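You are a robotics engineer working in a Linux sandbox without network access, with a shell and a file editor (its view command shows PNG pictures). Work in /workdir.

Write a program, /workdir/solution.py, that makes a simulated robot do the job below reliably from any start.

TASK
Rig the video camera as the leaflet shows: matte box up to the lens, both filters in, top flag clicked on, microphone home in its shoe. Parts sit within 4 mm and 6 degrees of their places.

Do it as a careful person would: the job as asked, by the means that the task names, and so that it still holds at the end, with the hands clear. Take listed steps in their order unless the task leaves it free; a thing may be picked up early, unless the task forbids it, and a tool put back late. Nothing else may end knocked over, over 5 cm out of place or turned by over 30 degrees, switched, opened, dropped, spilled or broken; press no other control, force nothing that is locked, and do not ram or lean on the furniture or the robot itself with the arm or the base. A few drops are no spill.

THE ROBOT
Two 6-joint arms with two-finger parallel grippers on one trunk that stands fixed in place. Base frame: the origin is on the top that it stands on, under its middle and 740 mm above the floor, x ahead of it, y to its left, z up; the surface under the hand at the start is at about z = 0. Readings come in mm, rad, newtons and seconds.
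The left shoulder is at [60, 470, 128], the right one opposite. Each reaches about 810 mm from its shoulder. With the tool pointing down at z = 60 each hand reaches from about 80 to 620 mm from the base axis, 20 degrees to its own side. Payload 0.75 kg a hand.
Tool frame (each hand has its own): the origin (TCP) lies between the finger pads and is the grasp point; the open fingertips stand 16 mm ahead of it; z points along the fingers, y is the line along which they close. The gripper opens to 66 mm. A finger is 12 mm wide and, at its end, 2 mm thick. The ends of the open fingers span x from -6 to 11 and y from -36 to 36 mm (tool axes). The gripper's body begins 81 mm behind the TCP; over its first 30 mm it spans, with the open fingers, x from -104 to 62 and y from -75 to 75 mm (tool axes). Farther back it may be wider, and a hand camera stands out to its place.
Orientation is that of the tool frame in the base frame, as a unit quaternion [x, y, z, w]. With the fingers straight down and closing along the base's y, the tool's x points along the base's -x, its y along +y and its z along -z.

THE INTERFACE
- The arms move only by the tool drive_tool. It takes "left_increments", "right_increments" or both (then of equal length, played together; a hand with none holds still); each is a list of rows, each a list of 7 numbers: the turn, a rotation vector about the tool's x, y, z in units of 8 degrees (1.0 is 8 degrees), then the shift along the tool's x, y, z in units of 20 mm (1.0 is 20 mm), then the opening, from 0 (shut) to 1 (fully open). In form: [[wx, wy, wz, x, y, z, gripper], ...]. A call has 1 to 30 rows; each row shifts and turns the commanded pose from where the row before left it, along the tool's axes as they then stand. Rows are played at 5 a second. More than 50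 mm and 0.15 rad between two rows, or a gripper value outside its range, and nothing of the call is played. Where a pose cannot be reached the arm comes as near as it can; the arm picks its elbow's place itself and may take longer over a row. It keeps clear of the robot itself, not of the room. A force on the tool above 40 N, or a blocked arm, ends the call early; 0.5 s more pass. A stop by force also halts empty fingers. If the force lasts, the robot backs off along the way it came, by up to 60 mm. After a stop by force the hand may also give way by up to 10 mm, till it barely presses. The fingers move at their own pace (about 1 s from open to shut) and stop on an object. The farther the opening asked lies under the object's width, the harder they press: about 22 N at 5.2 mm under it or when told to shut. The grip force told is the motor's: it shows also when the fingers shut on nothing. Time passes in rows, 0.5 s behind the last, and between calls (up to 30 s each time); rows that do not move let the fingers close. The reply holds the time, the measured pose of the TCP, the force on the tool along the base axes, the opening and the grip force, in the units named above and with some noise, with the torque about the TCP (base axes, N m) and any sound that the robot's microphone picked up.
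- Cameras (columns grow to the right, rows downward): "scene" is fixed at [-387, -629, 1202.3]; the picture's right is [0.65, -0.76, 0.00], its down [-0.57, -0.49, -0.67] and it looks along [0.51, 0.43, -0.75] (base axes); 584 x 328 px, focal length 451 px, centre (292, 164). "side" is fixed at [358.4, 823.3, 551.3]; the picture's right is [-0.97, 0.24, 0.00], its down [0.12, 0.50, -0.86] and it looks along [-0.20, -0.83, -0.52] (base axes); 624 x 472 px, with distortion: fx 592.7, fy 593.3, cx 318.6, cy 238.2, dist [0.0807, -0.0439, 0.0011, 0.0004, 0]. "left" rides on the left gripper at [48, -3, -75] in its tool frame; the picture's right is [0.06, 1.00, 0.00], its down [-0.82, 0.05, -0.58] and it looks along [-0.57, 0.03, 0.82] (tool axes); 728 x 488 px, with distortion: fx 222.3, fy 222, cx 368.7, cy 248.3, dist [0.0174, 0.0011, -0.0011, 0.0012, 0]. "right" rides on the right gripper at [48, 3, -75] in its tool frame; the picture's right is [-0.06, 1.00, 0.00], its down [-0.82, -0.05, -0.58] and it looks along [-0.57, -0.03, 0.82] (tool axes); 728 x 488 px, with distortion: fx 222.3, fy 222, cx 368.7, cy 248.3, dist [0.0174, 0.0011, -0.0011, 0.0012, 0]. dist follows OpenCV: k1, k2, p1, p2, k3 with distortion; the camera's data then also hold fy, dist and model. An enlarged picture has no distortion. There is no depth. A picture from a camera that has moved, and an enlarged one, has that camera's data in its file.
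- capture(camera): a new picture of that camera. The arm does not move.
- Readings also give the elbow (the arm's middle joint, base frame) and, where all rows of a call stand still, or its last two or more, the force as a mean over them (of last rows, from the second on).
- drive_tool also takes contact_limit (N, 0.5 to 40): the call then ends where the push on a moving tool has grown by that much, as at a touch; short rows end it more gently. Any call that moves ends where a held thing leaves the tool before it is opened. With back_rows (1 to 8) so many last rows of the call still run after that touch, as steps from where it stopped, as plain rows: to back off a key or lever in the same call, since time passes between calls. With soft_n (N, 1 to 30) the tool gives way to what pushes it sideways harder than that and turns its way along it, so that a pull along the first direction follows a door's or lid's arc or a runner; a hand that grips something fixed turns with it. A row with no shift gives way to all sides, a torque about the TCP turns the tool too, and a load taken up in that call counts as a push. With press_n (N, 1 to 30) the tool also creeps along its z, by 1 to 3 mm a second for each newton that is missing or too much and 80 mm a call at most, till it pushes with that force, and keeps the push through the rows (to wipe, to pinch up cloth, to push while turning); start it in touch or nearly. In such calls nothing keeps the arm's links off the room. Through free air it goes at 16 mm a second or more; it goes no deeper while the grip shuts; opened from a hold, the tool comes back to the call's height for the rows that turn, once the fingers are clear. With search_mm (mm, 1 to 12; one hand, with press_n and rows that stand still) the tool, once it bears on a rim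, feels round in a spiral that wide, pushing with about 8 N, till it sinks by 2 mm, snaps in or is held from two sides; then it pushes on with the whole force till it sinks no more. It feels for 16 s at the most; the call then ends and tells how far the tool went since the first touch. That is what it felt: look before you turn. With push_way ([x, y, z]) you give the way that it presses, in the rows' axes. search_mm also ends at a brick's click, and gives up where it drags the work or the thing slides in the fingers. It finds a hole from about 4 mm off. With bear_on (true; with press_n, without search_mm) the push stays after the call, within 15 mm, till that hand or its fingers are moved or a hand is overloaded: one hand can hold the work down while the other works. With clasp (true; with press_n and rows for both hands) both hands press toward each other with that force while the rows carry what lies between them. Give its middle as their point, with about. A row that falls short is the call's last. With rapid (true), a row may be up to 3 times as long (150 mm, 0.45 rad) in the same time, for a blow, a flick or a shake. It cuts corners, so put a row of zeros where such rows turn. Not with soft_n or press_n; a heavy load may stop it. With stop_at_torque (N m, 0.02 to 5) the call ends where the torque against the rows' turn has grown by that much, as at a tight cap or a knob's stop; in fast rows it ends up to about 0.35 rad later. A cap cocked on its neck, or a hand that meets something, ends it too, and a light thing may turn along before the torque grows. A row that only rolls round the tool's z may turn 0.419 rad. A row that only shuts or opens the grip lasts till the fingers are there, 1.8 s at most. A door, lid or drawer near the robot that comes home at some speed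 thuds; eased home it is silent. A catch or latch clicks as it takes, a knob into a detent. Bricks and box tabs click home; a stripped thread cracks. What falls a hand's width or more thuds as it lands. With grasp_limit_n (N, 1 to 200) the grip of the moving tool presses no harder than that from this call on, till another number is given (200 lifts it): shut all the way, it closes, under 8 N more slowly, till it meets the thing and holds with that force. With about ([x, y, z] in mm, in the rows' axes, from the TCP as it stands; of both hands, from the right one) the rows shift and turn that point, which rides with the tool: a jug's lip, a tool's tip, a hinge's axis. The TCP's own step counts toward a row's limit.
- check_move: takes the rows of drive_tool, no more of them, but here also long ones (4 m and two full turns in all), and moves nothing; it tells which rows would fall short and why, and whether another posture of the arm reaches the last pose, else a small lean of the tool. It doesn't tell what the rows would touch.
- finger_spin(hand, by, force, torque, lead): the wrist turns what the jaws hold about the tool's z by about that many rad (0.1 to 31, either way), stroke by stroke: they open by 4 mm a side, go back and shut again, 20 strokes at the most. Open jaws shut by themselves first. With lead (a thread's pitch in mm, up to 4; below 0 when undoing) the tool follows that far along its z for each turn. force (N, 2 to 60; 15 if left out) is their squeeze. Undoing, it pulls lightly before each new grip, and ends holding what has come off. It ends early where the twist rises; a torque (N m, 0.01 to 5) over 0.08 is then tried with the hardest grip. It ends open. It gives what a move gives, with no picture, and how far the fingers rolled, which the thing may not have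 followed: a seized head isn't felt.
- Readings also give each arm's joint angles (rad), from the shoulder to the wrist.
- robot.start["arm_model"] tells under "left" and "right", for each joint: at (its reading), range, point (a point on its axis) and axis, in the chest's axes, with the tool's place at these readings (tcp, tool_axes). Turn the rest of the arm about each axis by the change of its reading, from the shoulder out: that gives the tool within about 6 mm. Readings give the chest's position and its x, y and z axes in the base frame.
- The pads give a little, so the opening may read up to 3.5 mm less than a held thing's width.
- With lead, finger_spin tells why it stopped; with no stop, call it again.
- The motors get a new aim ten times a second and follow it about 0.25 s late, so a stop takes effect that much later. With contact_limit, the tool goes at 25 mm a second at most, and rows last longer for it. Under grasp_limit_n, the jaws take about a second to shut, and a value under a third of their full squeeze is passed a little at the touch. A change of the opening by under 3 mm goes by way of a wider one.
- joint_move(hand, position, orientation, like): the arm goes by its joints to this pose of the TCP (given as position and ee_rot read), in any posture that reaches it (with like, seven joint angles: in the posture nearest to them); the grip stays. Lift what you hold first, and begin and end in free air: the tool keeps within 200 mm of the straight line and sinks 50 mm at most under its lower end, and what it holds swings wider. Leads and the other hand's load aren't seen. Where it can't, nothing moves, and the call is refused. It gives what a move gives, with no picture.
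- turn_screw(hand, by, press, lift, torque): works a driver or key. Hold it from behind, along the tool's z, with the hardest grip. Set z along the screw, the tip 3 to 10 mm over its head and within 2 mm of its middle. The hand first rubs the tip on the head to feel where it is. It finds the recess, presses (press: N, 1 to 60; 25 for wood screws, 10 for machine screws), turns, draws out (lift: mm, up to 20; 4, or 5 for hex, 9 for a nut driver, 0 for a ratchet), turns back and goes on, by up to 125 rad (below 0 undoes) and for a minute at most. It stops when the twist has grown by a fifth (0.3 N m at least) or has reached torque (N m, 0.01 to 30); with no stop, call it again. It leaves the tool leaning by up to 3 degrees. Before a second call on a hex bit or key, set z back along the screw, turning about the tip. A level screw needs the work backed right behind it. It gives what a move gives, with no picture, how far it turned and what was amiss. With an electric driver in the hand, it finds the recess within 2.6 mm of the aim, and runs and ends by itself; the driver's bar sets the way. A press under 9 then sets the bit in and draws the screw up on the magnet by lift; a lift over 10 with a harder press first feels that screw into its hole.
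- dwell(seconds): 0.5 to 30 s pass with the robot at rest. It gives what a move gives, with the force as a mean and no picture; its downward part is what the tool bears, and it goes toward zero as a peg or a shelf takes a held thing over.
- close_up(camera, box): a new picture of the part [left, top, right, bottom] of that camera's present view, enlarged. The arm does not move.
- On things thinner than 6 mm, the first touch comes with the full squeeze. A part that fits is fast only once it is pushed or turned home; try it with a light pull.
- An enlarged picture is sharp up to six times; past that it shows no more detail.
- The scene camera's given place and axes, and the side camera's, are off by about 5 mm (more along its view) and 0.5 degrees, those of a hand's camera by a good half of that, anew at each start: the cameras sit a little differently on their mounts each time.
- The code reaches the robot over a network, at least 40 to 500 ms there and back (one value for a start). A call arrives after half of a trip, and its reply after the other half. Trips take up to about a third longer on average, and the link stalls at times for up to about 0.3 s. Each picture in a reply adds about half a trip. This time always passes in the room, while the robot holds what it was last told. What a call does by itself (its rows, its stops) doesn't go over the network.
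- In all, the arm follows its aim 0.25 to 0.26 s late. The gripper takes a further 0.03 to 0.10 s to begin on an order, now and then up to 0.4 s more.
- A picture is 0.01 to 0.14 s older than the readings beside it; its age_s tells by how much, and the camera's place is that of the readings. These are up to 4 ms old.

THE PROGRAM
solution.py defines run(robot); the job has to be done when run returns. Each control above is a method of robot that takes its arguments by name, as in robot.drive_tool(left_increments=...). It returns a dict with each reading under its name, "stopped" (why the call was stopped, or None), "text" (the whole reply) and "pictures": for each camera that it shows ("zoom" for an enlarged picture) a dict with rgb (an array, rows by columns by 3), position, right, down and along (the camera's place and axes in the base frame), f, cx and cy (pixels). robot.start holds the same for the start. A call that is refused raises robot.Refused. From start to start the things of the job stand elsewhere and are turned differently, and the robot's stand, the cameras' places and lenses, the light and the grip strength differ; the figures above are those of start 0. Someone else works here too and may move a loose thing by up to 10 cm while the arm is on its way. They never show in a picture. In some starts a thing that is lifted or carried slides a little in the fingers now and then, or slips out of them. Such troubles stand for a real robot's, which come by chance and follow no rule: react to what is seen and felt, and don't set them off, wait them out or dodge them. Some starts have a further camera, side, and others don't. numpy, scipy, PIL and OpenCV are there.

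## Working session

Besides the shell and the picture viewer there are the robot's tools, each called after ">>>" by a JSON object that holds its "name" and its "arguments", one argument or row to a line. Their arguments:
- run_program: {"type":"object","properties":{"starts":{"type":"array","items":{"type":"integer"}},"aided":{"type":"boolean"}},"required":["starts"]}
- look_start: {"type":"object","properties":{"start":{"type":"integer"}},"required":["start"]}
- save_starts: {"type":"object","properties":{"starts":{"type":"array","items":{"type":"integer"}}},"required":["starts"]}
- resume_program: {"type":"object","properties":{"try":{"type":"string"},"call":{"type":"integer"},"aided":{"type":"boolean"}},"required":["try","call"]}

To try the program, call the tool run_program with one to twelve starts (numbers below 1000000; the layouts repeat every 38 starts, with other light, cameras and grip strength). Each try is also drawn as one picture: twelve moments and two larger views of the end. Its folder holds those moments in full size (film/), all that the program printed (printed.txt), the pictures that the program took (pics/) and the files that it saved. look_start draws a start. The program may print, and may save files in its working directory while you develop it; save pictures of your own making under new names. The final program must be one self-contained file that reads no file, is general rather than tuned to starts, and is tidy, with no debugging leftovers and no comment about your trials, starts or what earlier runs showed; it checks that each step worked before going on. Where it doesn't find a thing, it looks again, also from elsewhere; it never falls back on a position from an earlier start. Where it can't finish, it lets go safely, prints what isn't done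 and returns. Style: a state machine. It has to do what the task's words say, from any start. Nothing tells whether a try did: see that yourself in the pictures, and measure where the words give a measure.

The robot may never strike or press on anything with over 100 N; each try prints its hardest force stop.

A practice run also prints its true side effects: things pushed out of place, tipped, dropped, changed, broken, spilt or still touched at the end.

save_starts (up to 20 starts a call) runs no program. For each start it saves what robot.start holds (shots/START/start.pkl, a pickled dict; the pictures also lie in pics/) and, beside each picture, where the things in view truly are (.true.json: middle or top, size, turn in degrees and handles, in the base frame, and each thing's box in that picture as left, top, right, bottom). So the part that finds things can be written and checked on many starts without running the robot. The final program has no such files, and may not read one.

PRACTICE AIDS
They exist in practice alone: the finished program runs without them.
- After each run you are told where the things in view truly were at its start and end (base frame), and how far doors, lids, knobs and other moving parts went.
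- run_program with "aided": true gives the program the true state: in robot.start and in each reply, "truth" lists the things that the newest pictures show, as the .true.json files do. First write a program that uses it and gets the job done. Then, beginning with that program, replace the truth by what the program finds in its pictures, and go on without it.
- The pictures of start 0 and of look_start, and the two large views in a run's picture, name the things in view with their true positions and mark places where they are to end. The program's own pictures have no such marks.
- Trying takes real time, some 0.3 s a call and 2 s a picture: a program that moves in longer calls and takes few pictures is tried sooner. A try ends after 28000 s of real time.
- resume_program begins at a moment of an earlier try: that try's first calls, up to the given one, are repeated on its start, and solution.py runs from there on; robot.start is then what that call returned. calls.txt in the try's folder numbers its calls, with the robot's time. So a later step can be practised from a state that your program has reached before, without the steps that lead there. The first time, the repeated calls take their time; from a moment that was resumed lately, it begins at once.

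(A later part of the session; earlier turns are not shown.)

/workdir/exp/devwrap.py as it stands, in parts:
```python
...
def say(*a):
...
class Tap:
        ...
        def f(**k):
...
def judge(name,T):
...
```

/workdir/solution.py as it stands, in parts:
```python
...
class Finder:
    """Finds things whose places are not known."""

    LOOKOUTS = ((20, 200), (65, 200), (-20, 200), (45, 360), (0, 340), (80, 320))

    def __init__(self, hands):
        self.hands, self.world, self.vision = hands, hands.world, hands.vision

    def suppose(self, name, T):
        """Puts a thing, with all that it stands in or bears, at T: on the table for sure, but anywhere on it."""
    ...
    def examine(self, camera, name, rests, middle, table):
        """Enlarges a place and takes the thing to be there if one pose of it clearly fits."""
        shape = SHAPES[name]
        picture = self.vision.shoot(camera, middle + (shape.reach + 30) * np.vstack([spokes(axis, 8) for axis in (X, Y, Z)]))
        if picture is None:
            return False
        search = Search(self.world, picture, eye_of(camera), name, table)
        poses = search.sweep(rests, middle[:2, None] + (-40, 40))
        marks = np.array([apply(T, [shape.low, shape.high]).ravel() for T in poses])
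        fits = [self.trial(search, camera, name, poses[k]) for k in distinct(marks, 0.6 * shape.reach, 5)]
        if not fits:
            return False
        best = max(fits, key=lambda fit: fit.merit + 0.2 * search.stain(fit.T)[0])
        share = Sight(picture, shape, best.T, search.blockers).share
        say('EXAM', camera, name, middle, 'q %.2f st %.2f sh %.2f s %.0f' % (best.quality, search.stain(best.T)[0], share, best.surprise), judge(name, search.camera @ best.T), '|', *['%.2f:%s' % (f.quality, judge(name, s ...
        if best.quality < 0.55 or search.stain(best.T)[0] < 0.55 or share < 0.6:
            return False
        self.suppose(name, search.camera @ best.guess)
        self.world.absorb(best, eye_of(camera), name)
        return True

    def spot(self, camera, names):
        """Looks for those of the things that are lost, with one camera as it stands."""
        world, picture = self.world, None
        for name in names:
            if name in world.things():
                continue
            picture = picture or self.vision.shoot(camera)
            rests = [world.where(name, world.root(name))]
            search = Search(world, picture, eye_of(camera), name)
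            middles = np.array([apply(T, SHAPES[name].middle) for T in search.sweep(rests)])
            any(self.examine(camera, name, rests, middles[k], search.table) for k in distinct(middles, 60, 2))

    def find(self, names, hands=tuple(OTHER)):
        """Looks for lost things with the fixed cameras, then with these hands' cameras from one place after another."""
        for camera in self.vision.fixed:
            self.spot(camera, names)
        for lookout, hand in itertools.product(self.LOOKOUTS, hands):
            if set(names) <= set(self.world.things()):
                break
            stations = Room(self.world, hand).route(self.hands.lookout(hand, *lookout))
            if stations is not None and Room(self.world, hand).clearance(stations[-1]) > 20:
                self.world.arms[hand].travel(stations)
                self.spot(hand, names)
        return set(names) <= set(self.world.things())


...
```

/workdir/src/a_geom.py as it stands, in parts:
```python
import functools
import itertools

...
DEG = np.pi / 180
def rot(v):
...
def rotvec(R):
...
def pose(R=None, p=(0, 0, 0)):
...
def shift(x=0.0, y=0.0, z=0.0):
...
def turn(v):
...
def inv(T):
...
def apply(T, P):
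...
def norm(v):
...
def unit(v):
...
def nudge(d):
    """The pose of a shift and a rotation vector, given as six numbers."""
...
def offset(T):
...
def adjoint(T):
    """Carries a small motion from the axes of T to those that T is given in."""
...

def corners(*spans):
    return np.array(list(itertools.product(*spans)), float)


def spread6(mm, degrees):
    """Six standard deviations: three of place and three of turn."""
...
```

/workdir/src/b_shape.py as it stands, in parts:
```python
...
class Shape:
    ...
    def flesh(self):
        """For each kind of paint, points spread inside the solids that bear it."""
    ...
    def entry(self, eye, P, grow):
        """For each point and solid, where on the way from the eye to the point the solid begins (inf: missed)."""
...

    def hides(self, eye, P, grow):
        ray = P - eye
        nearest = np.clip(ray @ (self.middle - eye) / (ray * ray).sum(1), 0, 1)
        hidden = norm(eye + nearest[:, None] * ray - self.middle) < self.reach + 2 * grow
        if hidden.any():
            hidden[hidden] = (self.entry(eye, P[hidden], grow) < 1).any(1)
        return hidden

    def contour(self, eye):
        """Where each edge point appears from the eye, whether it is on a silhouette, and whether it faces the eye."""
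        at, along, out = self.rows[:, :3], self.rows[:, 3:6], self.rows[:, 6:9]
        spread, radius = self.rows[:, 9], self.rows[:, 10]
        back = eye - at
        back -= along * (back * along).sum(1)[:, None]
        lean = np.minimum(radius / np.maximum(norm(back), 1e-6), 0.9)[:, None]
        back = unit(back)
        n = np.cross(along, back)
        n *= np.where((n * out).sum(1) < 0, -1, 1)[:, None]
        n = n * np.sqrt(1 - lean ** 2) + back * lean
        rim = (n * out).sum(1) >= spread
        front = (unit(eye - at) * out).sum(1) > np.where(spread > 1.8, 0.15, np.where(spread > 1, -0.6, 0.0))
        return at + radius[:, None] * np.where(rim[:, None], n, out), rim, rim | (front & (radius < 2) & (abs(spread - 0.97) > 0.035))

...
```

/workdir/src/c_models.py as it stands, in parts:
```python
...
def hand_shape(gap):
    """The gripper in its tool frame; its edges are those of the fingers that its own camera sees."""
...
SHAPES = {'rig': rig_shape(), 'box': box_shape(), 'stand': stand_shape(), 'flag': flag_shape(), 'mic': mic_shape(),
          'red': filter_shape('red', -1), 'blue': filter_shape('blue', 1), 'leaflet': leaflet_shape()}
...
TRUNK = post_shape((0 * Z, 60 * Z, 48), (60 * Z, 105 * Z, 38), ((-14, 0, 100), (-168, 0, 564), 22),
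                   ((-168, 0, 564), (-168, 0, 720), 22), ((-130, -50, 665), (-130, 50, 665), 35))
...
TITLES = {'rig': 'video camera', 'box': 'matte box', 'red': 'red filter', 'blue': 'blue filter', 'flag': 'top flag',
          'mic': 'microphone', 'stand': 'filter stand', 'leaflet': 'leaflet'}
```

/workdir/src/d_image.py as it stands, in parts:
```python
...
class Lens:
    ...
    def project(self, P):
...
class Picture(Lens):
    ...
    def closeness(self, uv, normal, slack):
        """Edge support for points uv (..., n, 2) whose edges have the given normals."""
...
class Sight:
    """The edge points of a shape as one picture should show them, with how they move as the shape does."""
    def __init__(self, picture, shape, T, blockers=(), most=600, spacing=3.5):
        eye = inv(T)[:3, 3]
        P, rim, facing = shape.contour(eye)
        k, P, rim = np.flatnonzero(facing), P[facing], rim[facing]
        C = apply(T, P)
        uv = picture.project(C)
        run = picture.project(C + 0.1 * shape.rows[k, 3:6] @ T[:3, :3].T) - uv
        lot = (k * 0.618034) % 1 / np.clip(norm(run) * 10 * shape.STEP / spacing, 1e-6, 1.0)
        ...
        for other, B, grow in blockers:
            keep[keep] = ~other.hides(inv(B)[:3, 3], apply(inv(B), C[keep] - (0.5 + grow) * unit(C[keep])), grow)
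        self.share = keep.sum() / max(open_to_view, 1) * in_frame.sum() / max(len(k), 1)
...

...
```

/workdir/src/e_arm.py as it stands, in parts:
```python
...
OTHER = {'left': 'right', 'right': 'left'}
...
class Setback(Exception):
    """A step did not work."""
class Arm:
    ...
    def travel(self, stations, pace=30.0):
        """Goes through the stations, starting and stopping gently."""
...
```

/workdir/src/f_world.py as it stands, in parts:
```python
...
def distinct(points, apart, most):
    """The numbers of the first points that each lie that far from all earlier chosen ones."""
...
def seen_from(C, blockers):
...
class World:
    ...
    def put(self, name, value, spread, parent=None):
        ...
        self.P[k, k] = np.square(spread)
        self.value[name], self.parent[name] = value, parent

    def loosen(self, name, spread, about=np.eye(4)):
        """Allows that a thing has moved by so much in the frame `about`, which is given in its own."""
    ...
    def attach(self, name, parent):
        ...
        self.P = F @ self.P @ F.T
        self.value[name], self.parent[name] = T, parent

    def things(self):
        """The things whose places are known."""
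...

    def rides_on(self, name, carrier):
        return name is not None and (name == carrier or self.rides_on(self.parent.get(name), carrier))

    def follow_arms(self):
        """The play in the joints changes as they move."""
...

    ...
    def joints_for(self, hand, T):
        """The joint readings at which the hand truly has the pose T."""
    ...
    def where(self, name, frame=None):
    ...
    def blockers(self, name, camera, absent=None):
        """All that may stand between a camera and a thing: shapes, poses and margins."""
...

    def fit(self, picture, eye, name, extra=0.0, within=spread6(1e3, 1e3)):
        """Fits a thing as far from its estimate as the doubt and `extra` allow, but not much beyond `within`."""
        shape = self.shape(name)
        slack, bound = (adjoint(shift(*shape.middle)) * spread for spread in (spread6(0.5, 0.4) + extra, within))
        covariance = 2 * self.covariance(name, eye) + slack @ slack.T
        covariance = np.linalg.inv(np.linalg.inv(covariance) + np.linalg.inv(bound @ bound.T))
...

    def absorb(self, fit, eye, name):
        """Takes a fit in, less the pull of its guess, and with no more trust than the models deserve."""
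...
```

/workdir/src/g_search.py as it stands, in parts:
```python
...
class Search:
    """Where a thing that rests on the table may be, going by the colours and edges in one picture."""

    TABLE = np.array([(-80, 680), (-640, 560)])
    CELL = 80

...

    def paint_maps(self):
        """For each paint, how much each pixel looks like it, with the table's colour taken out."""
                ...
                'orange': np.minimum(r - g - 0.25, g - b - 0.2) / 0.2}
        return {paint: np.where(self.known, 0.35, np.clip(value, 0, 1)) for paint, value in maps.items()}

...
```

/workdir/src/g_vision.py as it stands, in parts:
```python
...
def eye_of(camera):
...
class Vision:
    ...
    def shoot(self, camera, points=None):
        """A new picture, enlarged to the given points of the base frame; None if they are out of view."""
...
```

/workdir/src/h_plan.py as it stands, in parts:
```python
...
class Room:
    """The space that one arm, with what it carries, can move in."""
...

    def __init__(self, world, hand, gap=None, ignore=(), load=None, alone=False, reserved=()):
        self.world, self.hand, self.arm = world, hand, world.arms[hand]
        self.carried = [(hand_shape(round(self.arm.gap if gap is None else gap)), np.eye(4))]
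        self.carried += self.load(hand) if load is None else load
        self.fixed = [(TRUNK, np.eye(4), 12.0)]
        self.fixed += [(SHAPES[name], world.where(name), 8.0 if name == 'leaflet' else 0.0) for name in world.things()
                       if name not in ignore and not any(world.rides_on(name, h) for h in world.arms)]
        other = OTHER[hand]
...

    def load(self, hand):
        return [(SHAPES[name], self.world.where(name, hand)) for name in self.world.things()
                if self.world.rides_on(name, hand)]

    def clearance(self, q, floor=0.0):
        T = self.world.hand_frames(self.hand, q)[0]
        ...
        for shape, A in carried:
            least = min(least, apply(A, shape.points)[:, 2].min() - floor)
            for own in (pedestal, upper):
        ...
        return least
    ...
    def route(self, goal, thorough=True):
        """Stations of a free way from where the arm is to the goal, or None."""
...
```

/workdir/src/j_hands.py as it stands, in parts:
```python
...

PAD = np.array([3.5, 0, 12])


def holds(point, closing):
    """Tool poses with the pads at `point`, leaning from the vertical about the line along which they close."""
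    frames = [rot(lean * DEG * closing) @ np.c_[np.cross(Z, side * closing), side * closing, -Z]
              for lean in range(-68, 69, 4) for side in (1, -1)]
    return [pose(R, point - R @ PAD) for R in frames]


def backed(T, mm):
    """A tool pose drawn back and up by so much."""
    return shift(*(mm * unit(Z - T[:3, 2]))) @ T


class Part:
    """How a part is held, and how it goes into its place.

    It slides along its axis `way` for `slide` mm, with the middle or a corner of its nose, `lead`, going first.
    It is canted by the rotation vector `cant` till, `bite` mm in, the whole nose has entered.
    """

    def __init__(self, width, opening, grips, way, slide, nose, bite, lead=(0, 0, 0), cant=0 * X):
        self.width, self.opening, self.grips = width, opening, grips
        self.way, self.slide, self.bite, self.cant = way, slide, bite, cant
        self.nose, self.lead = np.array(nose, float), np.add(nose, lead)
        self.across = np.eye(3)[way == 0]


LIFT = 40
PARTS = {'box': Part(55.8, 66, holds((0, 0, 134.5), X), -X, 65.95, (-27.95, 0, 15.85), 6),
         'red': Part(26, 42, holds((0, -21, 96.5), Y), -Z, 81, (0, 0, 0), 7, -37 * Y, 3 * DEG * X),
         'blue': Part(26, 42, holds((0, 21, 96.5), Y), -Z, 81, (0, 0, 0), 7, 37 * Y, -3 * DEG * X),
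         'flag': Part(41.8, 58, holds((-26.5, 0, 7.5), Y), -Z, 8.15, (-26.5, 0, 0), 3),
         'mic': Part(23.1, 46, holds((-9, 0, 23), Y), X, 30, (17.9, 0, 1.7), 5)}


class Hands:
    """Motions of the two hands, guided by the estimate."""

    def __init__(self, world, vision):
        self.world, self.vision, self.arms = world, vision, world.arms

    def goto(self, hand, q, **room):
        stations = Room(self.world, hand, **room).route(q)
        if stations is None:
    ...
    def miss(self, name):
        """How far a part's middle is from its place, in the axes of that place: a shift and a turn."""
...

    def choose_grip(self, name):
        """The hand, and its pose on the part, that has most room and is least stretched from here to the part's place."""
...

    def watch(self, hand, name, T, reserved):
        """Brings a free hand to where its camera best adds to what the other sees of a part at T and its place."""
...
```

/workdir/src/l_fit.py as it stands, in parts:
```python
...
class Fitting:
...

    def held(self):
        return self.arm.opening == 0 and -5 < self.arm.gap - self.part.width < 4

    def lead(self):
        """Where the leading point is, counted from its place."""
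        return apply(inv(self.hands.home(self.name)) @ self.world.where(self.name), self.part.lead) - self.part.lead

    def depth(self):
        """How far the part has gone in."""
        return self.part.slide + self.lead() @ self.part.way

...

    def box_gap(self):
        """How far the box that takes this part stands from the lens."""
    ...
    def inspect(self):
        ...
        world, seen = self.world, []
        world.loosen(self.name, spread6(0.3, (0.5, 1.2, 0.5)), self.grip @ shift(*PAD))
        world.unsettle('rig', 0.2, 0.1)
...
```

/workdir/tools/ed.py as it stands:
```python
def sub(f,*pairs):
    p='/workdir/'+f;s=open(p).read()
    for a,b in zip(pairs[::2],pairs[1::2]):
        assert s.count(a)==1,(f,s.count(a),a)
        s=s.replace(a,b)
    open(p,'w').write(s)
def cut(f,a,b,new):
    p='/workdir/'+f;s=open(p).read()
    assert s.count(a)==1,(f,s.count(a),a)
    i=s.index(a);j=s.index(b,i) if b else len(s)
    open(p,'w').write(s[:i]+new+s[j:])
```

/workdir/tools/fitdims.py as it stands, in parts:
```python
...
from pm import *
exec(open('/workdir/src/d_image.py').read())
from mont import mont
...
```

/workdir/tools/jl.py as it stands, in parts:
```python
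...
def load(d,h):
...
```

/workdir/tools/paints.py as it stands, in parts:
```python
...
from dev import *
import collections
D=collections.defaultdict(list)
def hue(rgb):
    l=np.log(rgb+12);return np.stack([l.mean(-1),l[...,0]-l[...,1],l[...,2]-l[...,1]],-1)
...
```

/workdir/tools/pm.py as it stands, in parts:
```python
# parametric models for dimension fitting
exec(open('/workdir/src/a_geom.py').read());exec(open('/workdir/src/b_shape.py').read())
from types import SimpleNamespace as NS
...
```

```bash
cd /workdir; sed -n "355,370p" runs/016_start30/log.txt | cut -c1-200; sed -n "98,140p" runs/016_start2/log.txt | cut -c1-180;  python3 tools/ov.py 016_start30 2 0.8 229 231 240 242
```

```text
[226 400s] STATE approach flag
[229 412s]   fit right flag q0.01 n320 s1 (-1.1 1.6 0.2 | 0.3 0.1 0.2) 
[229 412s]   fit right flag q0.07 n276 s7 (-9.3 7.9 9.1 | 2.5 -0.7 0.8) WIDE
[229 412s] STATE relocate flag
[232 414s] EXAM right flag [ 270.   -470.      7.95] q 0.59 st 0.38 sh 0.23 s 4 19/79 | 0.48:25/179 0.36:34/180 0.51:24/90 0.59:19/79 0.16:27/165
[233 414s] EXAM right flag [ 277.78 -397.78    7.95] q 0.64 st 0.43 sh 0.23 s 40 21/79 | 0.00:17/177 0.64:21/79 0.38:9/90 0.16:15/0 0.09:4/152
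[235 414s] EXAM scene flag [-77.14 448.57   7.95] q 0.32 st 0.88 sh 0.83 s 6 959/147 | 0.27:982/142 0.32:959/147 0.39:950/138 0.25:1000/49 0.31:979/41
[236 414s] EXAM scene flag [-76.92 520.     7.95] q 0.37 st 0.78 sh 0.79 s 20 1023/44 | 0.28:1003/140 0.37:1023/44 0.25:1000/49 0.34:1018/40 0.12:1001/5
[238 414s] EXAM side flag [ 264.   -450.67    7.98] q 0.84 st 1.00 sh 1.00 s 5 3/1 | 0.84:3/1 0.84:5/1 0.26:13/104 0.25:14/78 0.13:29/172
[238 414s] STATE choose flag
[238 414s] STATE approach flag
[240 423s]   fit right flag q0.36 n234 s42 (2.6 -2.9 -6.9 | -0.7 -1.9 -1.9) 
[240 423s]   fit right flag q0.50 n234 s34 (-0.3 2.8 -32.5 | 1.5 3.1 -1.7) WIDE
[240 423s] STATE relocate flag
[243 428s] EXAM right flag [ 236.36 -476.36   15.49] q 0.00 st 0.44 sh 0.29 s 0 45/162 | 0.00:45/162 0.00:342/138 0.00:47083/102 0.00:749208015/132 0.00:189651764931370688/168
[246 428s] STATE choose flag
[70 126s] STATE approach red
[73 140s]   fit right stand q0.90 n163 s3 (2.3 4.5 0.8 | 0.5 -0.2 0.4) 
[73 140s]   fit right red q0.86 n413 s2 (0.9 -0.3 0.4 | -0.3 -0.2 -0.3) 
[75 145s]   fit right stand q0.99 n149 s1 (0.6 0.7 -0.4 | 0.1 -0.0 0.1) 
[75 145s]   fit right red q0.90 n405 s1 (0.5 -0.2 0.4 | -0.0 0.1 -0.1) 
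[77 149s]   fit right stand q0.99 n151 s0 (-0.0 0.4 -0.4 | 0.0 0.1 0.0) 
[77 149s]   fit right red q0.88 n377 s1 (0.4 -0.1 0.3 | -0.0 0.1 -0.0) 
[77 149s]  trim (-0.1 -0.7 -0.8 | -0.2 -0.0 -0.3)
[77 149s] STATE grasp red
[79 151s]   fit right red q0.90 n387 s0 (0.3 0.6 0.5 | -0.0 0.0 0.1) 
[79 151s] STATE lift red right gap 25.00 (0.2 0.1 -0.7 | -0.1 0.3 -0.4)
[80 157s] REPLY stopped in row 20 (right hand): the held thing left the tool; the commanded pose is now the measured one ['stopped in row 20 (right hand): the held thing left the t
[80 157s] SETBACK stopped in row 20 (right hand): the held thing left the tool; the commanded pose is now the measured one
[80 157s] STATE recover red right gap 0.00 (0.2 0.1 -0.7 | -0.1 0.3 -0.4)
[82 164s] STATE survey red
[86 170s] EXAM scene red [284.71 167.06  53.  ] q 0.80 st 0.36 sh 0.57 s 19 11/3 | 0.80:11/3 0.67:12/180
[88 170s] EXAM side red [222.5 277.5  53. ] q 0.72 st 0.56 sh 0.61 s 8 106/103 | 0.72:106/103 0.63:106/77 0.40:131/21 0.37:123/148 0.54:172/4
[89 170s]   fit left rig q0.90 n251 s1 (1.6 -2.4 0.1 | -0.3 -0.3 -0.1) 
[90 170s]   fit left rig q0.88 n152 s0 (0.5 -0.2 0.2 | 0.0 -0.1 -0.0) 
[90 170s]   fit left stand q0.81 n183 s5 (-2.1 0.1 0.6 | -0.2 -0.5 -0.1) 
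[90 170s]   fit left red q0.28 n95 s9 (3.9 -31.4 -0.9 | -0.5 -0.6 -1.3) 
[90 170s]   fit left red q0.42 n71 s9 (7.7 -35.9 0.0 | -0.7 -5.9 -12.7) WIDE
[90 170s]   fit left blue q0.84 n109 s2 (0.9 0.4 -1.2 | 0.2 -0.2 0.1) 
[91 170s]   fit right rig q0.72 n171 s1 (-1.8 -0.1 1.5 | 0.0 0.4 0.0) 
[92 170s]   fit right rig q0.71 n121 s0 (-0.1 -0.0 0.1 | -0.1 -0.1 -0.0) 
[92 170s]   fit right box q0.66 n600 s2 (-0.3 0.1 -0.3 | 0.2 -0.5 0.1) 
[92 170s]   fit right flag q0.94 n197 s1 (-0.1 -0.7 -0.9 | -0.1 -0.1 0.2) 
[92 170s] STATE choose red
[92 170s] STATE approach red
[94 180s]   fit left red q0.10 n98 s5 (12.1 -60.7 0.1 | -0.0 -0.0 -0.7) 
[94 180s]   fit left red q0.64 n174 s11 (12.6 -69.7 -5.3 | -0.2 -2.4 -11.0) WIDE
[96 186s]   fit left red q0.25 n241 s19 (2.3 6.6 -3.3 | 1.3 0.4 1.1) 
[96 186s]   fit left red q0.41 n258 s11 (3.3 14.7 3.4 | -4.3 6.4 8.3) WIDE
[96 186s] STATE relocate red
[99 190s] EXAM left red [312.   173.33  53.  ] q 0.66 st 0.53 sh 0.68 s 30 25/5 | 0.68:57/177 0.66:25/5 0.49:19/173 0.32:64/72 0.40:58/45
[103 190s] STATE choose red
[109 200s] EXAM left red [236. 100.  53.] q 0.44 st 0.44 sh 0.59 s 6 68/174 | 0.18:87/90 0.21:66/86 0.44:68/174 0.41:43/175 0.41:33/88
[110 200s] EXAM left red [236. 164.  53.] q 0.69 st 0.41 sh 0.45 s 107 5/178 | 0.41:33/88 0.41:36/91 0.40:36/92 0.26:40/121 0.69:5/178
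[115 207s] EXAM left red [305.71 168.57  53.  ] q 0.61 st 0.44 sh 0.61 s 53 12/4 | 0.61:12/4 0.30:38/43 0.54:13/178 0.20:12/106 0.17:14/59
[116 207s] EXAM left red [242.86 162.86  53.  ] q 0.65 st 0.44 sh 0.57 s 31 15/5 | 0.65:15/5 0.54:13/177 0.32:29/63 0.16:12/106 0.20:15/60
[134 250s] SETBACK the red filter or the video camera was not found
[134 250s] STATE recover red
[134 250s] STATE survey red
```

View /workdir/view/a.png

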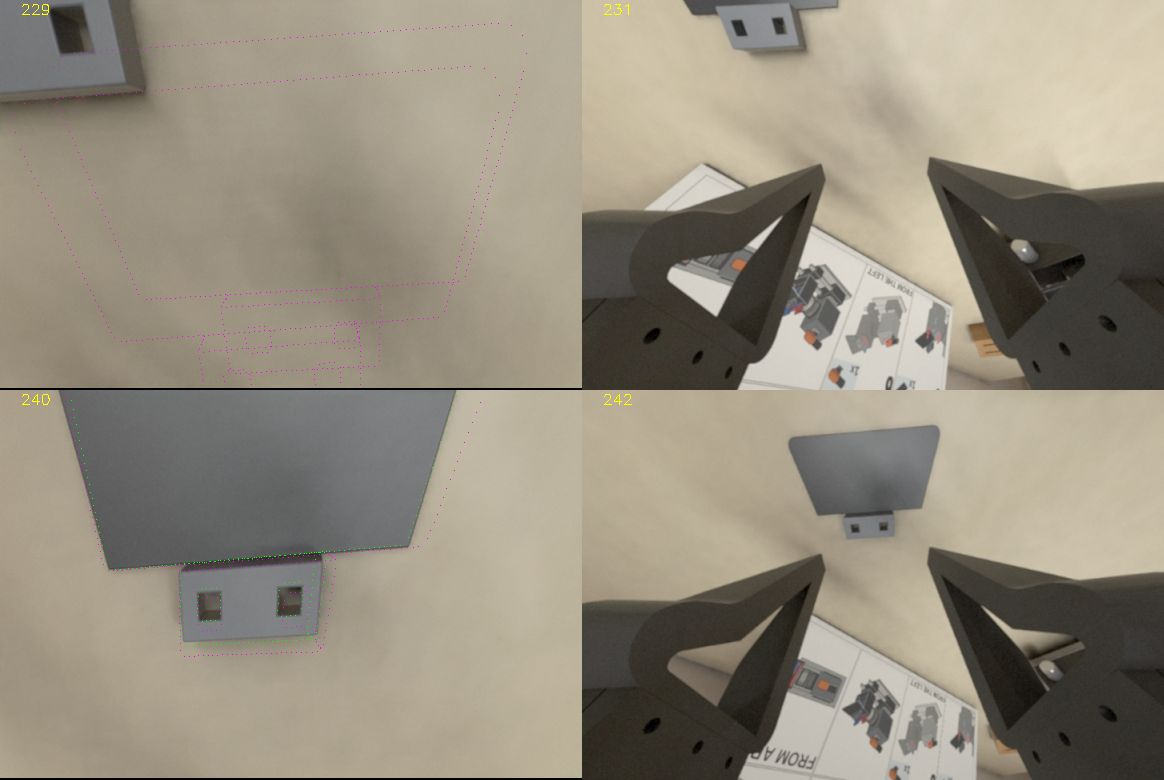

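```bash
cd /workdir; cat > tools/slips.py <<'E'
import pickle,glob,sys,re
for d in sorted(sum([glob.glob('/workdir/runs/'+a+'*') for a in sys.argv[1:]],[])):
    try: st,calls,fits=pickle.load(open(d+'/log.pkl','rb'))
    except Exception: continue
    g={}
    for i,(n,k,r) in enumerate(calls):
        if n!='drive_tool': continue
        h='left' if 'left_increments' in k else 'right';rows=k[h+'_increments']
        if rows[-1][6]>0: g.pop(h,None);continue
        g.setdefault(h,r)
        if 'held thing' in str(r['stopped']):
            a=g[h];print(d[-13:],i+1,'gap',a[h+'_finger_gap'],'row',re.findall(r'row (\d+)',r['stopped']),len(rows),'dt %.1f'%(r['t']-a['t']),'moved',[round(x-y) for x,y in zip(r[h+'_position'],a[h+'_position'])],[l for l in r['text'].split('\n') if 'heard' in l],r[h+'_finger_gap'])
E
python3 tools/slips.py 01; python3 tools/ov.py 016_start2 2 0.8 86r 94r 96r 110r
```

```text
s/014_start30 219 gap 24.8 row ['29'] 30 dt 178.5 moved [-185, -183, 128] [] 0.0
ns/016_start2 80 gap 25.0 row ['20'] 20 dt 5.6 moved [0, 2, 42] [] 0.0
s/016_start30 29 gap 55.6 row ['21'] 21 dt 5.9 moved [0, -1, 39] [] 0.0
s/016_start30 53 gap 55.6 row ['23'] 23 dt 12.3 moved [-118, -127, 22] [] 0.0
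```

View /workdir/view/a.png

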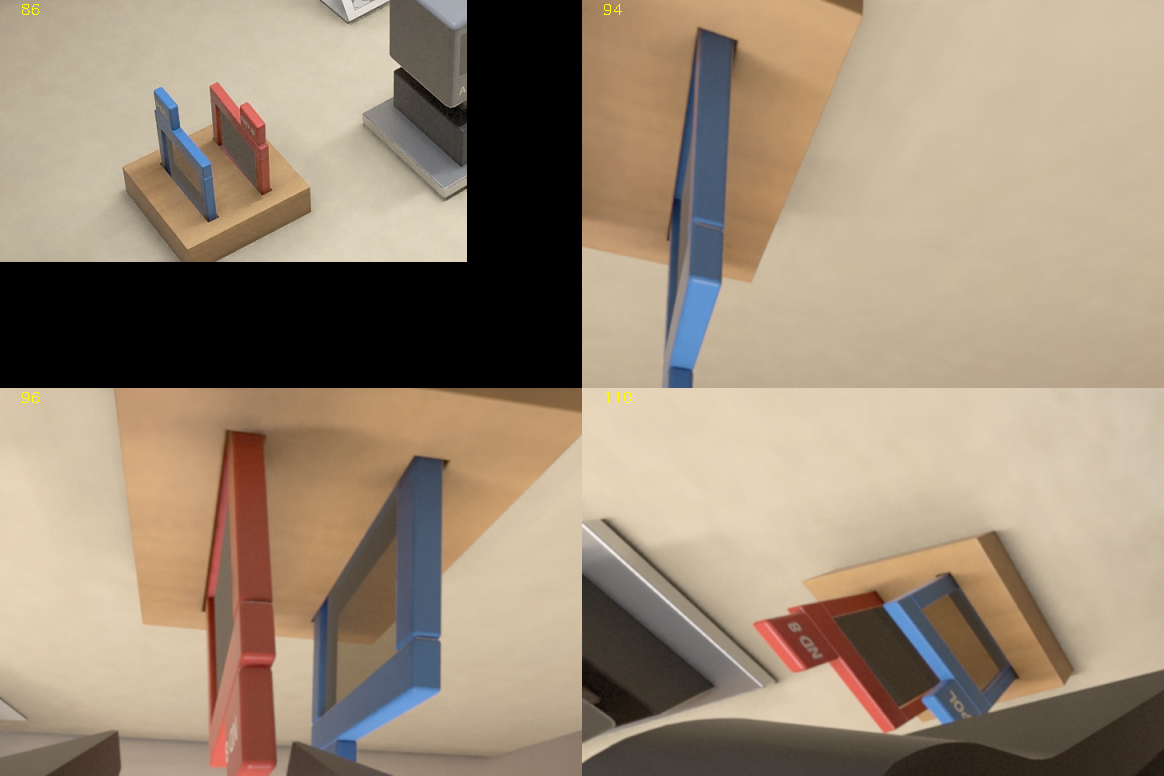

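```bash
cd /workdir; PYTHONPATH=tools python3 - <<'E'
from ed import *
sub('src/a_geom.py',"import functools\n","import collections\nimport functools\n",
"def corners(",'''def upright(up):
    """The shortest turn that brings a direction to the vertical."""
    axis = np.cross(up, Z)
    return turn(np.arccos(np.clip(up[2], -1, 1)) * (unit(axis) if axis.any() else Y))


def directions(n):
    """So many directions, spread evenly."""
    z, a = 1 - (2 * np.arange(n) + 1) / n, 2.39996 * np.arange(n)
    return np.c_[np.sqrt(1 - z * z) * np.cos(a), np.sqrt(1 - z * z) * np.sin(a), z]


def corners(''')
cut('src/b_shape.py',"    def hides(","    def contour(",'''    def hit(self, eye, P, grow):
        """Where on the way from the eye to each point, 0 to 1, the shape begins (over 1: it is not in the way)."""
        ray, found = P - eye, np.full(len(P), np.inf)
        nearest = np.clip(ray @ (self.middle - eye) / (ray * ray).sum(1), 0, 1)
        close = norm(eye + nearest[:, None] * ray - self.middle) < self.reach + 2 * grow
        if close.any():
            found[close] = self.entry(eye, P[close], grow).min(1)
        return found

    def resting(self, up):
        """The pose in which the shape lies on the table with this direction of it upward."""
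        T = upright(up)
        return shift(z=-apply(T, self.points)[:, 2].min()) @ T

''')
sub('src/d_image.py',"~other.hides(inv(B)[:3, 3], apply(inv(B), C[keep] - (0.5 + grow) * unit(C[keep])), grow)","other.hit(inv(B)[:3, 3], apply(inv(B), C[keep] - (0.5 + grow) * unit(C[keep])), grow) > 1")
sub('src/f_world.py',"self.value[name], self.parent[name] = value, parent","self.value[name], self.parent[name] = value if name in self.arms else nudge(offset(value)), parent",
"self.value[name], self.parent[name] = T, parent","self.value[name], self.parent[name] = nudge(offset(T)), parent")
sub('src/h_plan.py',"gap=None, ignore=(), load=None, alone=False","gap=None, alone=False",
"""        self.carried = [(hand_shape(round(self.arm.gap if gap is None else gap)), np.eye(4))]
        self.carried += self.load(hand) if load is None else load
""","""        self.carried = [(hand_shape(round(self.arm.gap if gap is None else gap)), np.eye(4))] + self.load(hand)
""","if name not in ignore and not any(world.rides_on(name, h) for h in world.arms)]","if world.root(name) not in world.arms]",
"""        return [(SHAPES[name], self.world.where(name, hand)) for name in self.world.things()
                if self.world.rides_on(name, hand)]""","""        return [(SHAPES[name], self.world.where(name, hand)) for name in SHAPES if self.world.root(name) == hand]""")
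cut('src/f_world.py',"    def rides_on(","    def follow_arms(","")
cut('src/j_hands.py','PAD = np','def backed(','''PAD = np.array([3.5, 0, 12])
LIFT = 40

# The tool's pose on a part, the width between the pads, the opening to come with, and whether it serves for fitting.
Grip = collections.namedtuple('Grip', 'pose width opening fits')


def grips(point, closing, width, opening, fits=True, step=4):
    """Grips with the pads at `point`, leaning every way about the line along which they close."""
    frames = [rot(lean * DEG * closing) @ np.c_[np.cross(Z, side * closing), side * closing, -Z]
              for lean in range(-180, 180, step) for side in (1, -1)]
    return [Grip(pose(R, point - R @ PAD), width, opening, fits) for R in frames]


''')
cut('src/j_hands.py','class Part:','class Hands:','''class Part:
    """How a part is held, which of its directions may be up when it is set down, and how it goes into its place.

    It slides along its axis `way` for `slide` mm, with the middle or a corner of its nose, `lead`, going first.
    It is canted by the rotation vector `cant` till, `bite` mm in, the whole nose has entered.
    """

    def __init__(self, holds, ups, way, slide, nose, bite, lead=0 * X, cant=0 * X):
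        self.grips, self.ups = holds, ups
        self.way, self.slide, self.bite, self.cant = way, slide, bite, cant
        self.nose, self.lead = np.array(nose, float), nose + lead
        self.across = np.eye(3)[way == 0]


BOX_GRIPS = grips((0, 0, 134.5), X, 55.8, 66) + [
    grip for side in (-1, 1) for x, y, width in ((19, 44.5, 3), (-20, 35.5, 21))
    for grip in grips((x, y * side, 100), Y, width, width + 18, False, 10)]
MIC_GRIPS = [grip._replace(pose=shift(z=30) @ turn(roll * DEG * X) @ grip.pose)
             for roll in range(-105, 106, 15) for grip in grips((-10, 0, -5), Y, 23.1, 42, step=6)]
PARTS = {'box': Part(BOX_GRIPS, [Z, Y, -Y], -X, 65.95, (-27.95, 0, 15.85), 6),
         'red': Part(grips((0, -21, 96.5), Y, 26, 42), [Z], -Z, 81, (0, 0, 0), 7, -37 * Y, 3 * DEG * X),
         'blue': Part(grips((0, 21, 96.5), Y, 26, 42), [Z], -Z, 81, (0, 0, 0), 7, 37 * Y, -3 * DEG * X),
         'flag': Part(grips((-26.5, 0, 7.5), Y, 41.8, 58), [Z, X], -Z, 8.15, (-26.5, 0, 0), 3),
         'mic': Part(MIC_GRIPS, [Z], X, 30, (17.9, 0, 1.7), 5)}


''')
sub('src/j_hands.py',"    def goto(self, hand, q, **room):\n        stations = Room(self.world, hand, **room).route(q)","    def goto(self, hand, q):\n        stations = Room(self.world, hand).route(q)")
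cut('src/j_hands.py','    def choose_grip(','    def watch(','''    def lead(self, name):
        """Where a part's leading point is, counted from its place."""
        return apply(inv(self.home(name)) @ self.world.where(name), PARTS[name].lead) - PARTS[name].lead

    def depth(self, name):
        """How far a part has gone in."""
        return PARTS[name].slide + self.lead(name) @ PARTS[name].way

    def engaged(self, name):
        part, depth = PARTS[name], self.depth(name)
        return (1.5 < depth < part.slide + 5 and norm(part.across @ self.lead(name)) < 3.5 + 0.05 * depth
                and norm(self.miss(name)[3:]) < 0.3)

    def best_grip(self, name, options, there, before):
        """Of these hands and grips, that with most room and least stretch for taking a part by `before` to `there`."""
        world, here, rated, best = self.world, self.world.where(name), [], (-np.inf, None)
        for hand, grip in options:
            arm, poses = self.arms[hand], [T @ grip.pose for T in (here, there, shift(z=LIFT) @ here, before)]
            if max(T[2, 2] for T in poses) < 0.05:
                qs = np.array([world.joints_for(hand, T) for T in poses])
                leeway, lean = min(arm.leeway(q) for q in qs), np.arccos(np.clip([-T[2, 2] for T in poses], -1, 1))
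                if leeway > 0:
                    bend = np.minimum(qs[:, 2] - arm.crook, 1.1)
                    rated.append((min(leeway, 0.25) + bend @ [0.2, 0, 0, 0.5] - 0.2 * lean.mean(), hand, grip, qs))
        for ease, hand, grip, qs in sorted(rated, key=lambda entry: -entry[0]):
            if ease < best[0]:
                break
            clear = min(Room(world, hand, gap, alone=True).clearance(q) for gap, q in zip((grip.opening, grip.width + 6), qs))
            score = ease - 0.06 * max(7 - clear, 0)
            if clear > -2.5 and score > best[0]:
                best = score, (hand, grip)
        return best[1]

    def choose_grip(self, name):
        options = [(hand, grip) for hand in self.arms for grip in PARTS[name].grips if grip.fits]
        return self.best_grip(name, options, self.home(name), self.home(name, PARTS[name].slide + 8))

    def choose_layover(self, name):
        """A hand, a grip and a free place on the table at which to set a part down more as it has to sit."""
        world, shape, here, home = self.world, SHAPES[name], self.world.where(name), self.home(name)

        def awry(T):
            return 3 * np.arccos(np.clip(T[2, 2], -1, 1)) + norm(rotvec(inv(home) @ T))

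        spots, choices = corners(range(120, 481, 60), range(-480, 481, 60), [15]), []
        for other, T in [(TRUNK, np.eye(4))] + [(SHAPES[thing], world.where(thing)) for thing in world.things() if thing != name]:
            spots = spots[other.depth(apply(inv(T), spots)) < -shape.reach - 40]
        for hand, arm in self.arms.items():
            postures = [(grip, world.joints_for(hand, here @ grip.pose)) for grip in PARTS[name].grips if (here @ grip.pose)[2, 2] < 0]
            options = [(hand, grip) for grip, q in postures
                       if arm.leeway(q) > 0 and Room(world, hand, grip.opening, alone=True).clearance(q) > -2.5]
            handy = norm(spots - arm.shoulder - 340 * unit(home[:3, 3] - arm.shoulder + 200 * X))
            for k, up, yaw in itertools.product(np.argsort(handy)[:6], PARTS[name].ups, range(0, 360, 20)):
                T = shift(*spots[k, :2]) @ turn(yaw * DEG * Z) @ shape.resting(up)
                choices.append((awry(T) + 0.003 * handy[k], T, options[::1 + len(options) // 40]))
        for _, T, options in sorted(choices, key=lambda choice: choice[0]):
            chosen = self.best_grip(name, options, T, shift(z=LIFT) @ T)
            if chosen:
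                return chosen, T
        raise Setback(f'the {TITLES[name]} cannot be gripped as it lies')

''')
sub('src/h_plan.py',"def clearance(self, q, floor=0.0):","def clearance(self, q):","[:, 2].min() - floor)","[:, 2].min())")
# search
cut('src/g_search.py','    TABLE = np','    def paint_maps','''    TABLE = np.array([(-40, 680), (-640, 560)])
    CELL = 80

    def __init__(self, world, picture, eye, name, table=None):
        self.picture, self.shape, self.camera = picture, SHAPES[name], world.where(eye)
        self.blockers = seen_from(self.camera, world.blockers(name, world.parent[eye]))
        coarse = picture.rgb[::4, ::4]
        rays = picture.rays(np.indices(coarse.shape[:2]).reshape(2, -1).T[:, ::-1] * 4 + 1.5)
        ground = rays * np.minimum(self.camera[2, 3] / np.maximum(-rays @ self.camera[2, :3], 1e-6), 4000)[:, None]
        hit = np.min([shape.hit(inv(B)[:3, 3], apply(inv(B), ground), grow + 3) for shape, B, grow in self.blockers], 0)
        bare = (hit > 1) & (abs(apply(self.camera, ground) - [280, 0, 0]) < [300, 520, 1]).all(1)
        self.table = np.median(coarse.reshape(-1, 3)[bare | ~bare.any()], 0) + 1 if table is None else table
        depth = np.where(hit > 1, np.inf, hit * ground[:, 2] + 5).reshape(coarse.shape[:2])
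        self.known = cv2.resize(depth, picture.rgb.shape[1::-1], interpolation=cv2.INTER_NEAREST)
        self.known[[0, -1]] = self.known[:, [0, -1]] = 0
        self.stains = self.paint_maps()

''')
cut('src/g_search.py',"        return {paint: np.where(self.known",None,'''        maps['plain'][np.isfinite(self.known) & (maps['plain'] > 0.3)] = np.nan
        return {paint: np.clip(value, 0, 1) for paint, value in maps.items()}

    def pixels(self, P):
        """The pixels of points in the camera's frame, as places and as indices, and which are out of sight."""
        uv = self.picture.project(P)
        u, v = (np.clip(uv[..., k] + 0.5, 0, self.known.shape[1 - k] - 1).astype(int) for k in (0, 1))
        return uv, (v, u), self.known[v, u] < abs(P[..., 2])

    def stain(self, T, shifts=np.zeros((1, 3)), unseen=0.35):
        """How well the colours agree with the thing at T in the camera's frame, for each shift of it."""
        shares = []
        for paint, P in self.shape.flesh.items():
            _, index, hidden = self.pixels(apply(T, P) + shifts[:, None])
            value = self.stains[paint][index]
            shares.append(np.where(hidden | np.isnan(value), unseen, value).mean(1))
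        return np.mean(shares, 0)

    def sweep(self, starts, gate=0.45):
        """The likeliest poses first, of those that come from turning and shifting these within a cell of the table."""
        back, found = inv(self.camera), []
        for start in starts:
            middle = apply(start, self.shape.middle)
            depth = apply(back, middle)[2]
            scale = self.picture.f[0] / max(depth, 80)
            slack = min((1.5, 3, 6, 12), key=lambda s: abs(np.log(s / scale / (2 + 0.045 * self.shape.reach))))
            n = int(np.ceil(self.CELL * scale / slack / 1.2))
            shifts = corners(*[((np.arange(n) + 0.5) / n - 0.5) * self.CELL] * 2, [0]) @ back[:3, :3].T
            poses = [back @ shift(*middle) @ turn(yaw * DEG * Z) @ shift(*-middle) @ start for yaw in range(0, 360, 15)]
            if depth < 40 or max(self.stain(T, shifts[::3]).max() for T in poses[::5]) < gate - 0.03:
                continue
            for T in poses:
                stain = self.stain(T, shifts)
                if stain.max() > gate:
                    near, stain = shifts[stain > gate], stain[stain > gate]
                    score = self.support(T, near, near[stain.argmax()]) + 0.5 * stain
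                    found.append((score.max(), self.camera @ shift(*near[score.argmax()]) @ T))
        return [T for _, T in sorted(found, key=lambda entry: -entry[0])]

    def support(self, T, shifts, typical):
        """How well the edges agree with the thing at T in the camera's frame, for each shift of it."""
        sight = Sight(self.picture, self.shape, shift(*typical) @ T, most=120, spacing=1)
        if len(sight) < 12:
            return 0.0
        uv, _, hidden = self.pixels(apply(T, sight.points) + shifts[:, None])
        edges = np.where(hidden, 0.15, self.picture.closeness(uv, sight.normal, self.slack))
        return edges @ sight.weight / sight.weight.sum() * np.sqrt(sight.share)

    def centred(self, rest, point):
        return shift(*(point - apply(rest, self.shape.middle)[:len(point)])) @ rest

    def all_over(self, rests, area=TABLE):
        """Starts for a sweep of the area."""
        cells = corners(*[np.arange(low + self.CELL / 2, high, self.CELL) for low, high in area])
        return [self.centred(rest, cell) for rest in rests for cell in cells]

    def in_line(self, rests, point):
        """Starts for a sweep round the line of sight through the point."""
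        eye, heights = self.camera[:3, 3], [apply(rest, self.shape.middle)[2] for rest in rests]
        return [self.centred(rest, eye + (point - eye) * (eye[2] - z) / max(eye[2] - point[2], 1)) for rest, z in zip(rests, heights)]


''')
sub('src/g_search.py',"self.support(T, near, near[stain.argmax()])","self.support(T, near, near[stain.argmax()], slack)","def support(self, T, shifts, typical):","def support(self, T, shifts, typical, slack):","self.slack))","slack))")
E
cat > src/k_find.py <<'E'
# ----------------------------------------------------------------- finding

class Finder:
    """Finds things whose places are not known."""

    LOOKOUTS = ((20, 200), (65, 200), (-20, 200), (45, 360), (0, 340), (80, 320))

    def __init__(self, hands):
        self.hands, self.world, self.vision = hands, hands.world, hands.vision
        self.fallen = {}

    def lose(self, name):
        """The thing, with all that it stands in or bears, is elsewhere on the table."""
        self.world.lost.add(self.world.root(name))

    def drop(self, name):
        """The part has come loose where it was last seen, and may lie any way up."""
        self.world.attach(name, None)
        self.fallen[name] = self.world.where(name)
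        self.lose(name)

    def rests(self, name):
        """The likely ways for a thing to lie, and at what heights."""
        if name not in self.fallen:
            return [self.world.where(name, self.world.root(name))]
        shape, last = SHAPES[name], self.fallen[name]
        height = max(apply(last, shape.points)[:, 2].min(), 1)
        return ([shift(z=-fall) @ last for fall in np.arange(height, -15, -25)]
                + [shift(z=level) @ shape.resting(up) for up in (Z, X, -X, Y, -Y, -Z) for level in (0, 160) if level < height + 40])

    def suppose(self, name, T):
        """Puts a thing, with all that it stands in or bears, at T, and leaves open what the table does not fix."""
        world, root = self.world, self.world.root(name)
        B = T @ world.where(root, name)
        world.put(root, B, np.zeros(6))
        spread = spread6((80, 80, 40), 20) if root in self.fallen else spread6((80, 80, 0.4), (0.05, 0.05, 20))
        world.loosen(root, spread, pose(B[:3, :3].T, SHAPES[root].middle))
        world.lost.discard(root)

    def trials(self, search, camera, name, poses):
        """Fits of the thing near the first few of the poses that differ."""
        shape, fits, fallen = SHAPES[name], [], name in self.fallen
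        marks = np.array([apply(T, corners(*zip(shape.low, shape.high))).ravel() for T in poses])
        for k in distinct(marks, 1.2 * shape.reach, 10 if fallen else 5):
            self.suppose(name, poses[k])
            ray = apply(inv(poses[k]), search.camera[:3, 3]) - shape.middle
            within = np.c_[np.diag(spread6(3 + 0.05 * shape.reach, 7 if fallen else 5)), np.r_[0.06 * ray, 0, 0, 0]]
            fits.append(self.world.fit(search.picture, eye_of(camera), name, within=within))
            self.lose(name)
        return fits

    def examine(self, camera, name, middle, table):
        """Enlarges a place and takes the thing to be there if one pose of it clearly fits."""
        shape, fallen = SHAPES[name], name in self.fallen
        picture = self.vision.shoot(camera, middle + (shape.reach + 35) * directions(30))
        if picture is None:
            return False
        search = Search(self.world, picture, eye_of(camera), name, table)

        def best_of(starts):
            fits = self.trials(search, camera, name, search.sweep(starts, 0.3 if fallen else 0.45))
            say('EXAM', camera, name, middle.round(), len(starts), *['%.2f,%.2f,%.2f:%s' % (f.quality, search.stain(f.T, unseen=0.6)[0], Sight(picture, shape, f.T, search.blockers).share, judge(name, search.camera @ f.T)) for f in sorted(fits, key=lambda f: -f.quality)[:4]])  # DEV
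            return [fit for fit in fits if fit.quality > (0.62 if name in ('rig', 'box') else 0.7)
                    and search.stain(fit.T, unseen=0.6)[0] > 0.55 and Sight(picture, shape, fit.T, search.blockers).share > 0.55
                    and apply(search.camera @ fit.T, shape.points)[:, 2].min() > -30]

        good = best_of(search.in_line(self.rests(name), middle))
        if fallen and not any(fit.quality > 0.78 for fit in good):
            good += best_of([search.centred(upright(up), middle) for up in directions(120)])
        if good:
            best = max(good, key=lambda fit: fit.merit + 0.2 * search.stain(fit.T)[0])
            self.suppose(name, search.camera @ best.guess)
            self.world.absorb(best, eye_of(camera), name)
        return bool(good)

    def spot(self, camera, names):
        """Looks for those of the things that are lost, with one camera as it stands."""
        picture = None
        for name in names:
            if name in self.world.things():
                continue
            picture = picture or self.vision.shoot(camera)
            search, middle = Search(self.world, picture, eye_of(camera), name), SHAPES[name].middle
            last = [apply(self.fallen[name], middle) - 20 * Z] if name in self.fallen else []
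            starts = search.all_over(self.rests(name), *[point[:2, None] + (-200, 200) for point in last])
            middles = np.array([apply(T, middle) for T in search.sweep(starts)])
            for point in [middles[k] for k in distinct(middles, 70, 2)] + last:
                if self.examine(camera, name, point, search.table):
                    break

    def find(self, names, hands=tuple(OTHER)):
        """Looks for lost things with the fixed cameras, then with these hands' cameras from one place after another."""
        for camera in self.vision.fixed:
            self.spot(camera, names)
        for lookout, hand in itertools.product(self.LOOKOUTS, hands):
            if set(names) <= set(self.world.things()):
                break
            room, q = Room(self.world, hand), self.hands.lookout(hand, *lookout)
            stations = room.route(q) if room.clearance(q) > 20 else None
            if stations is not None:
                self.world.arms[hand].travel(stations)
                self.spot(hand, names)
        return set(names) <= set(self.world.things())


E
PYTHONPATH=tools python3 - <<'E'
from ed import *
sub('src/f_world.py',"within=spread6(1e3, 1e3)):","within=1e3 * np.eye(6)):",
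"        slack, bound = (adjoint(shift(*shape.middle)) * spread for spread in (spread6(0.5, 0.4) + extra, within))\n",
"        slack, bound = (adjoint(shift(*shape.middle)) @ root for root in (np.diag(spread6(0.5, 0.4) + extra), within))\n")
cut('src/l_fit.py',"    def held(","    def box_gap(",'''    def held(self):
        return self.arm.opening == 0 and max(self.grip.width - 5, 0.7) < self.arm.gap < self.grip.width + 4

    def depth(self):
        return self.hands.depth(self.name)

    def engaged(self):
        return self.hands.engaged(self.name)

''')
sub('src/l_fit.py',"self.grip @ shift","self.grip.pose @ shift")
E
```

```text
(no output)
```

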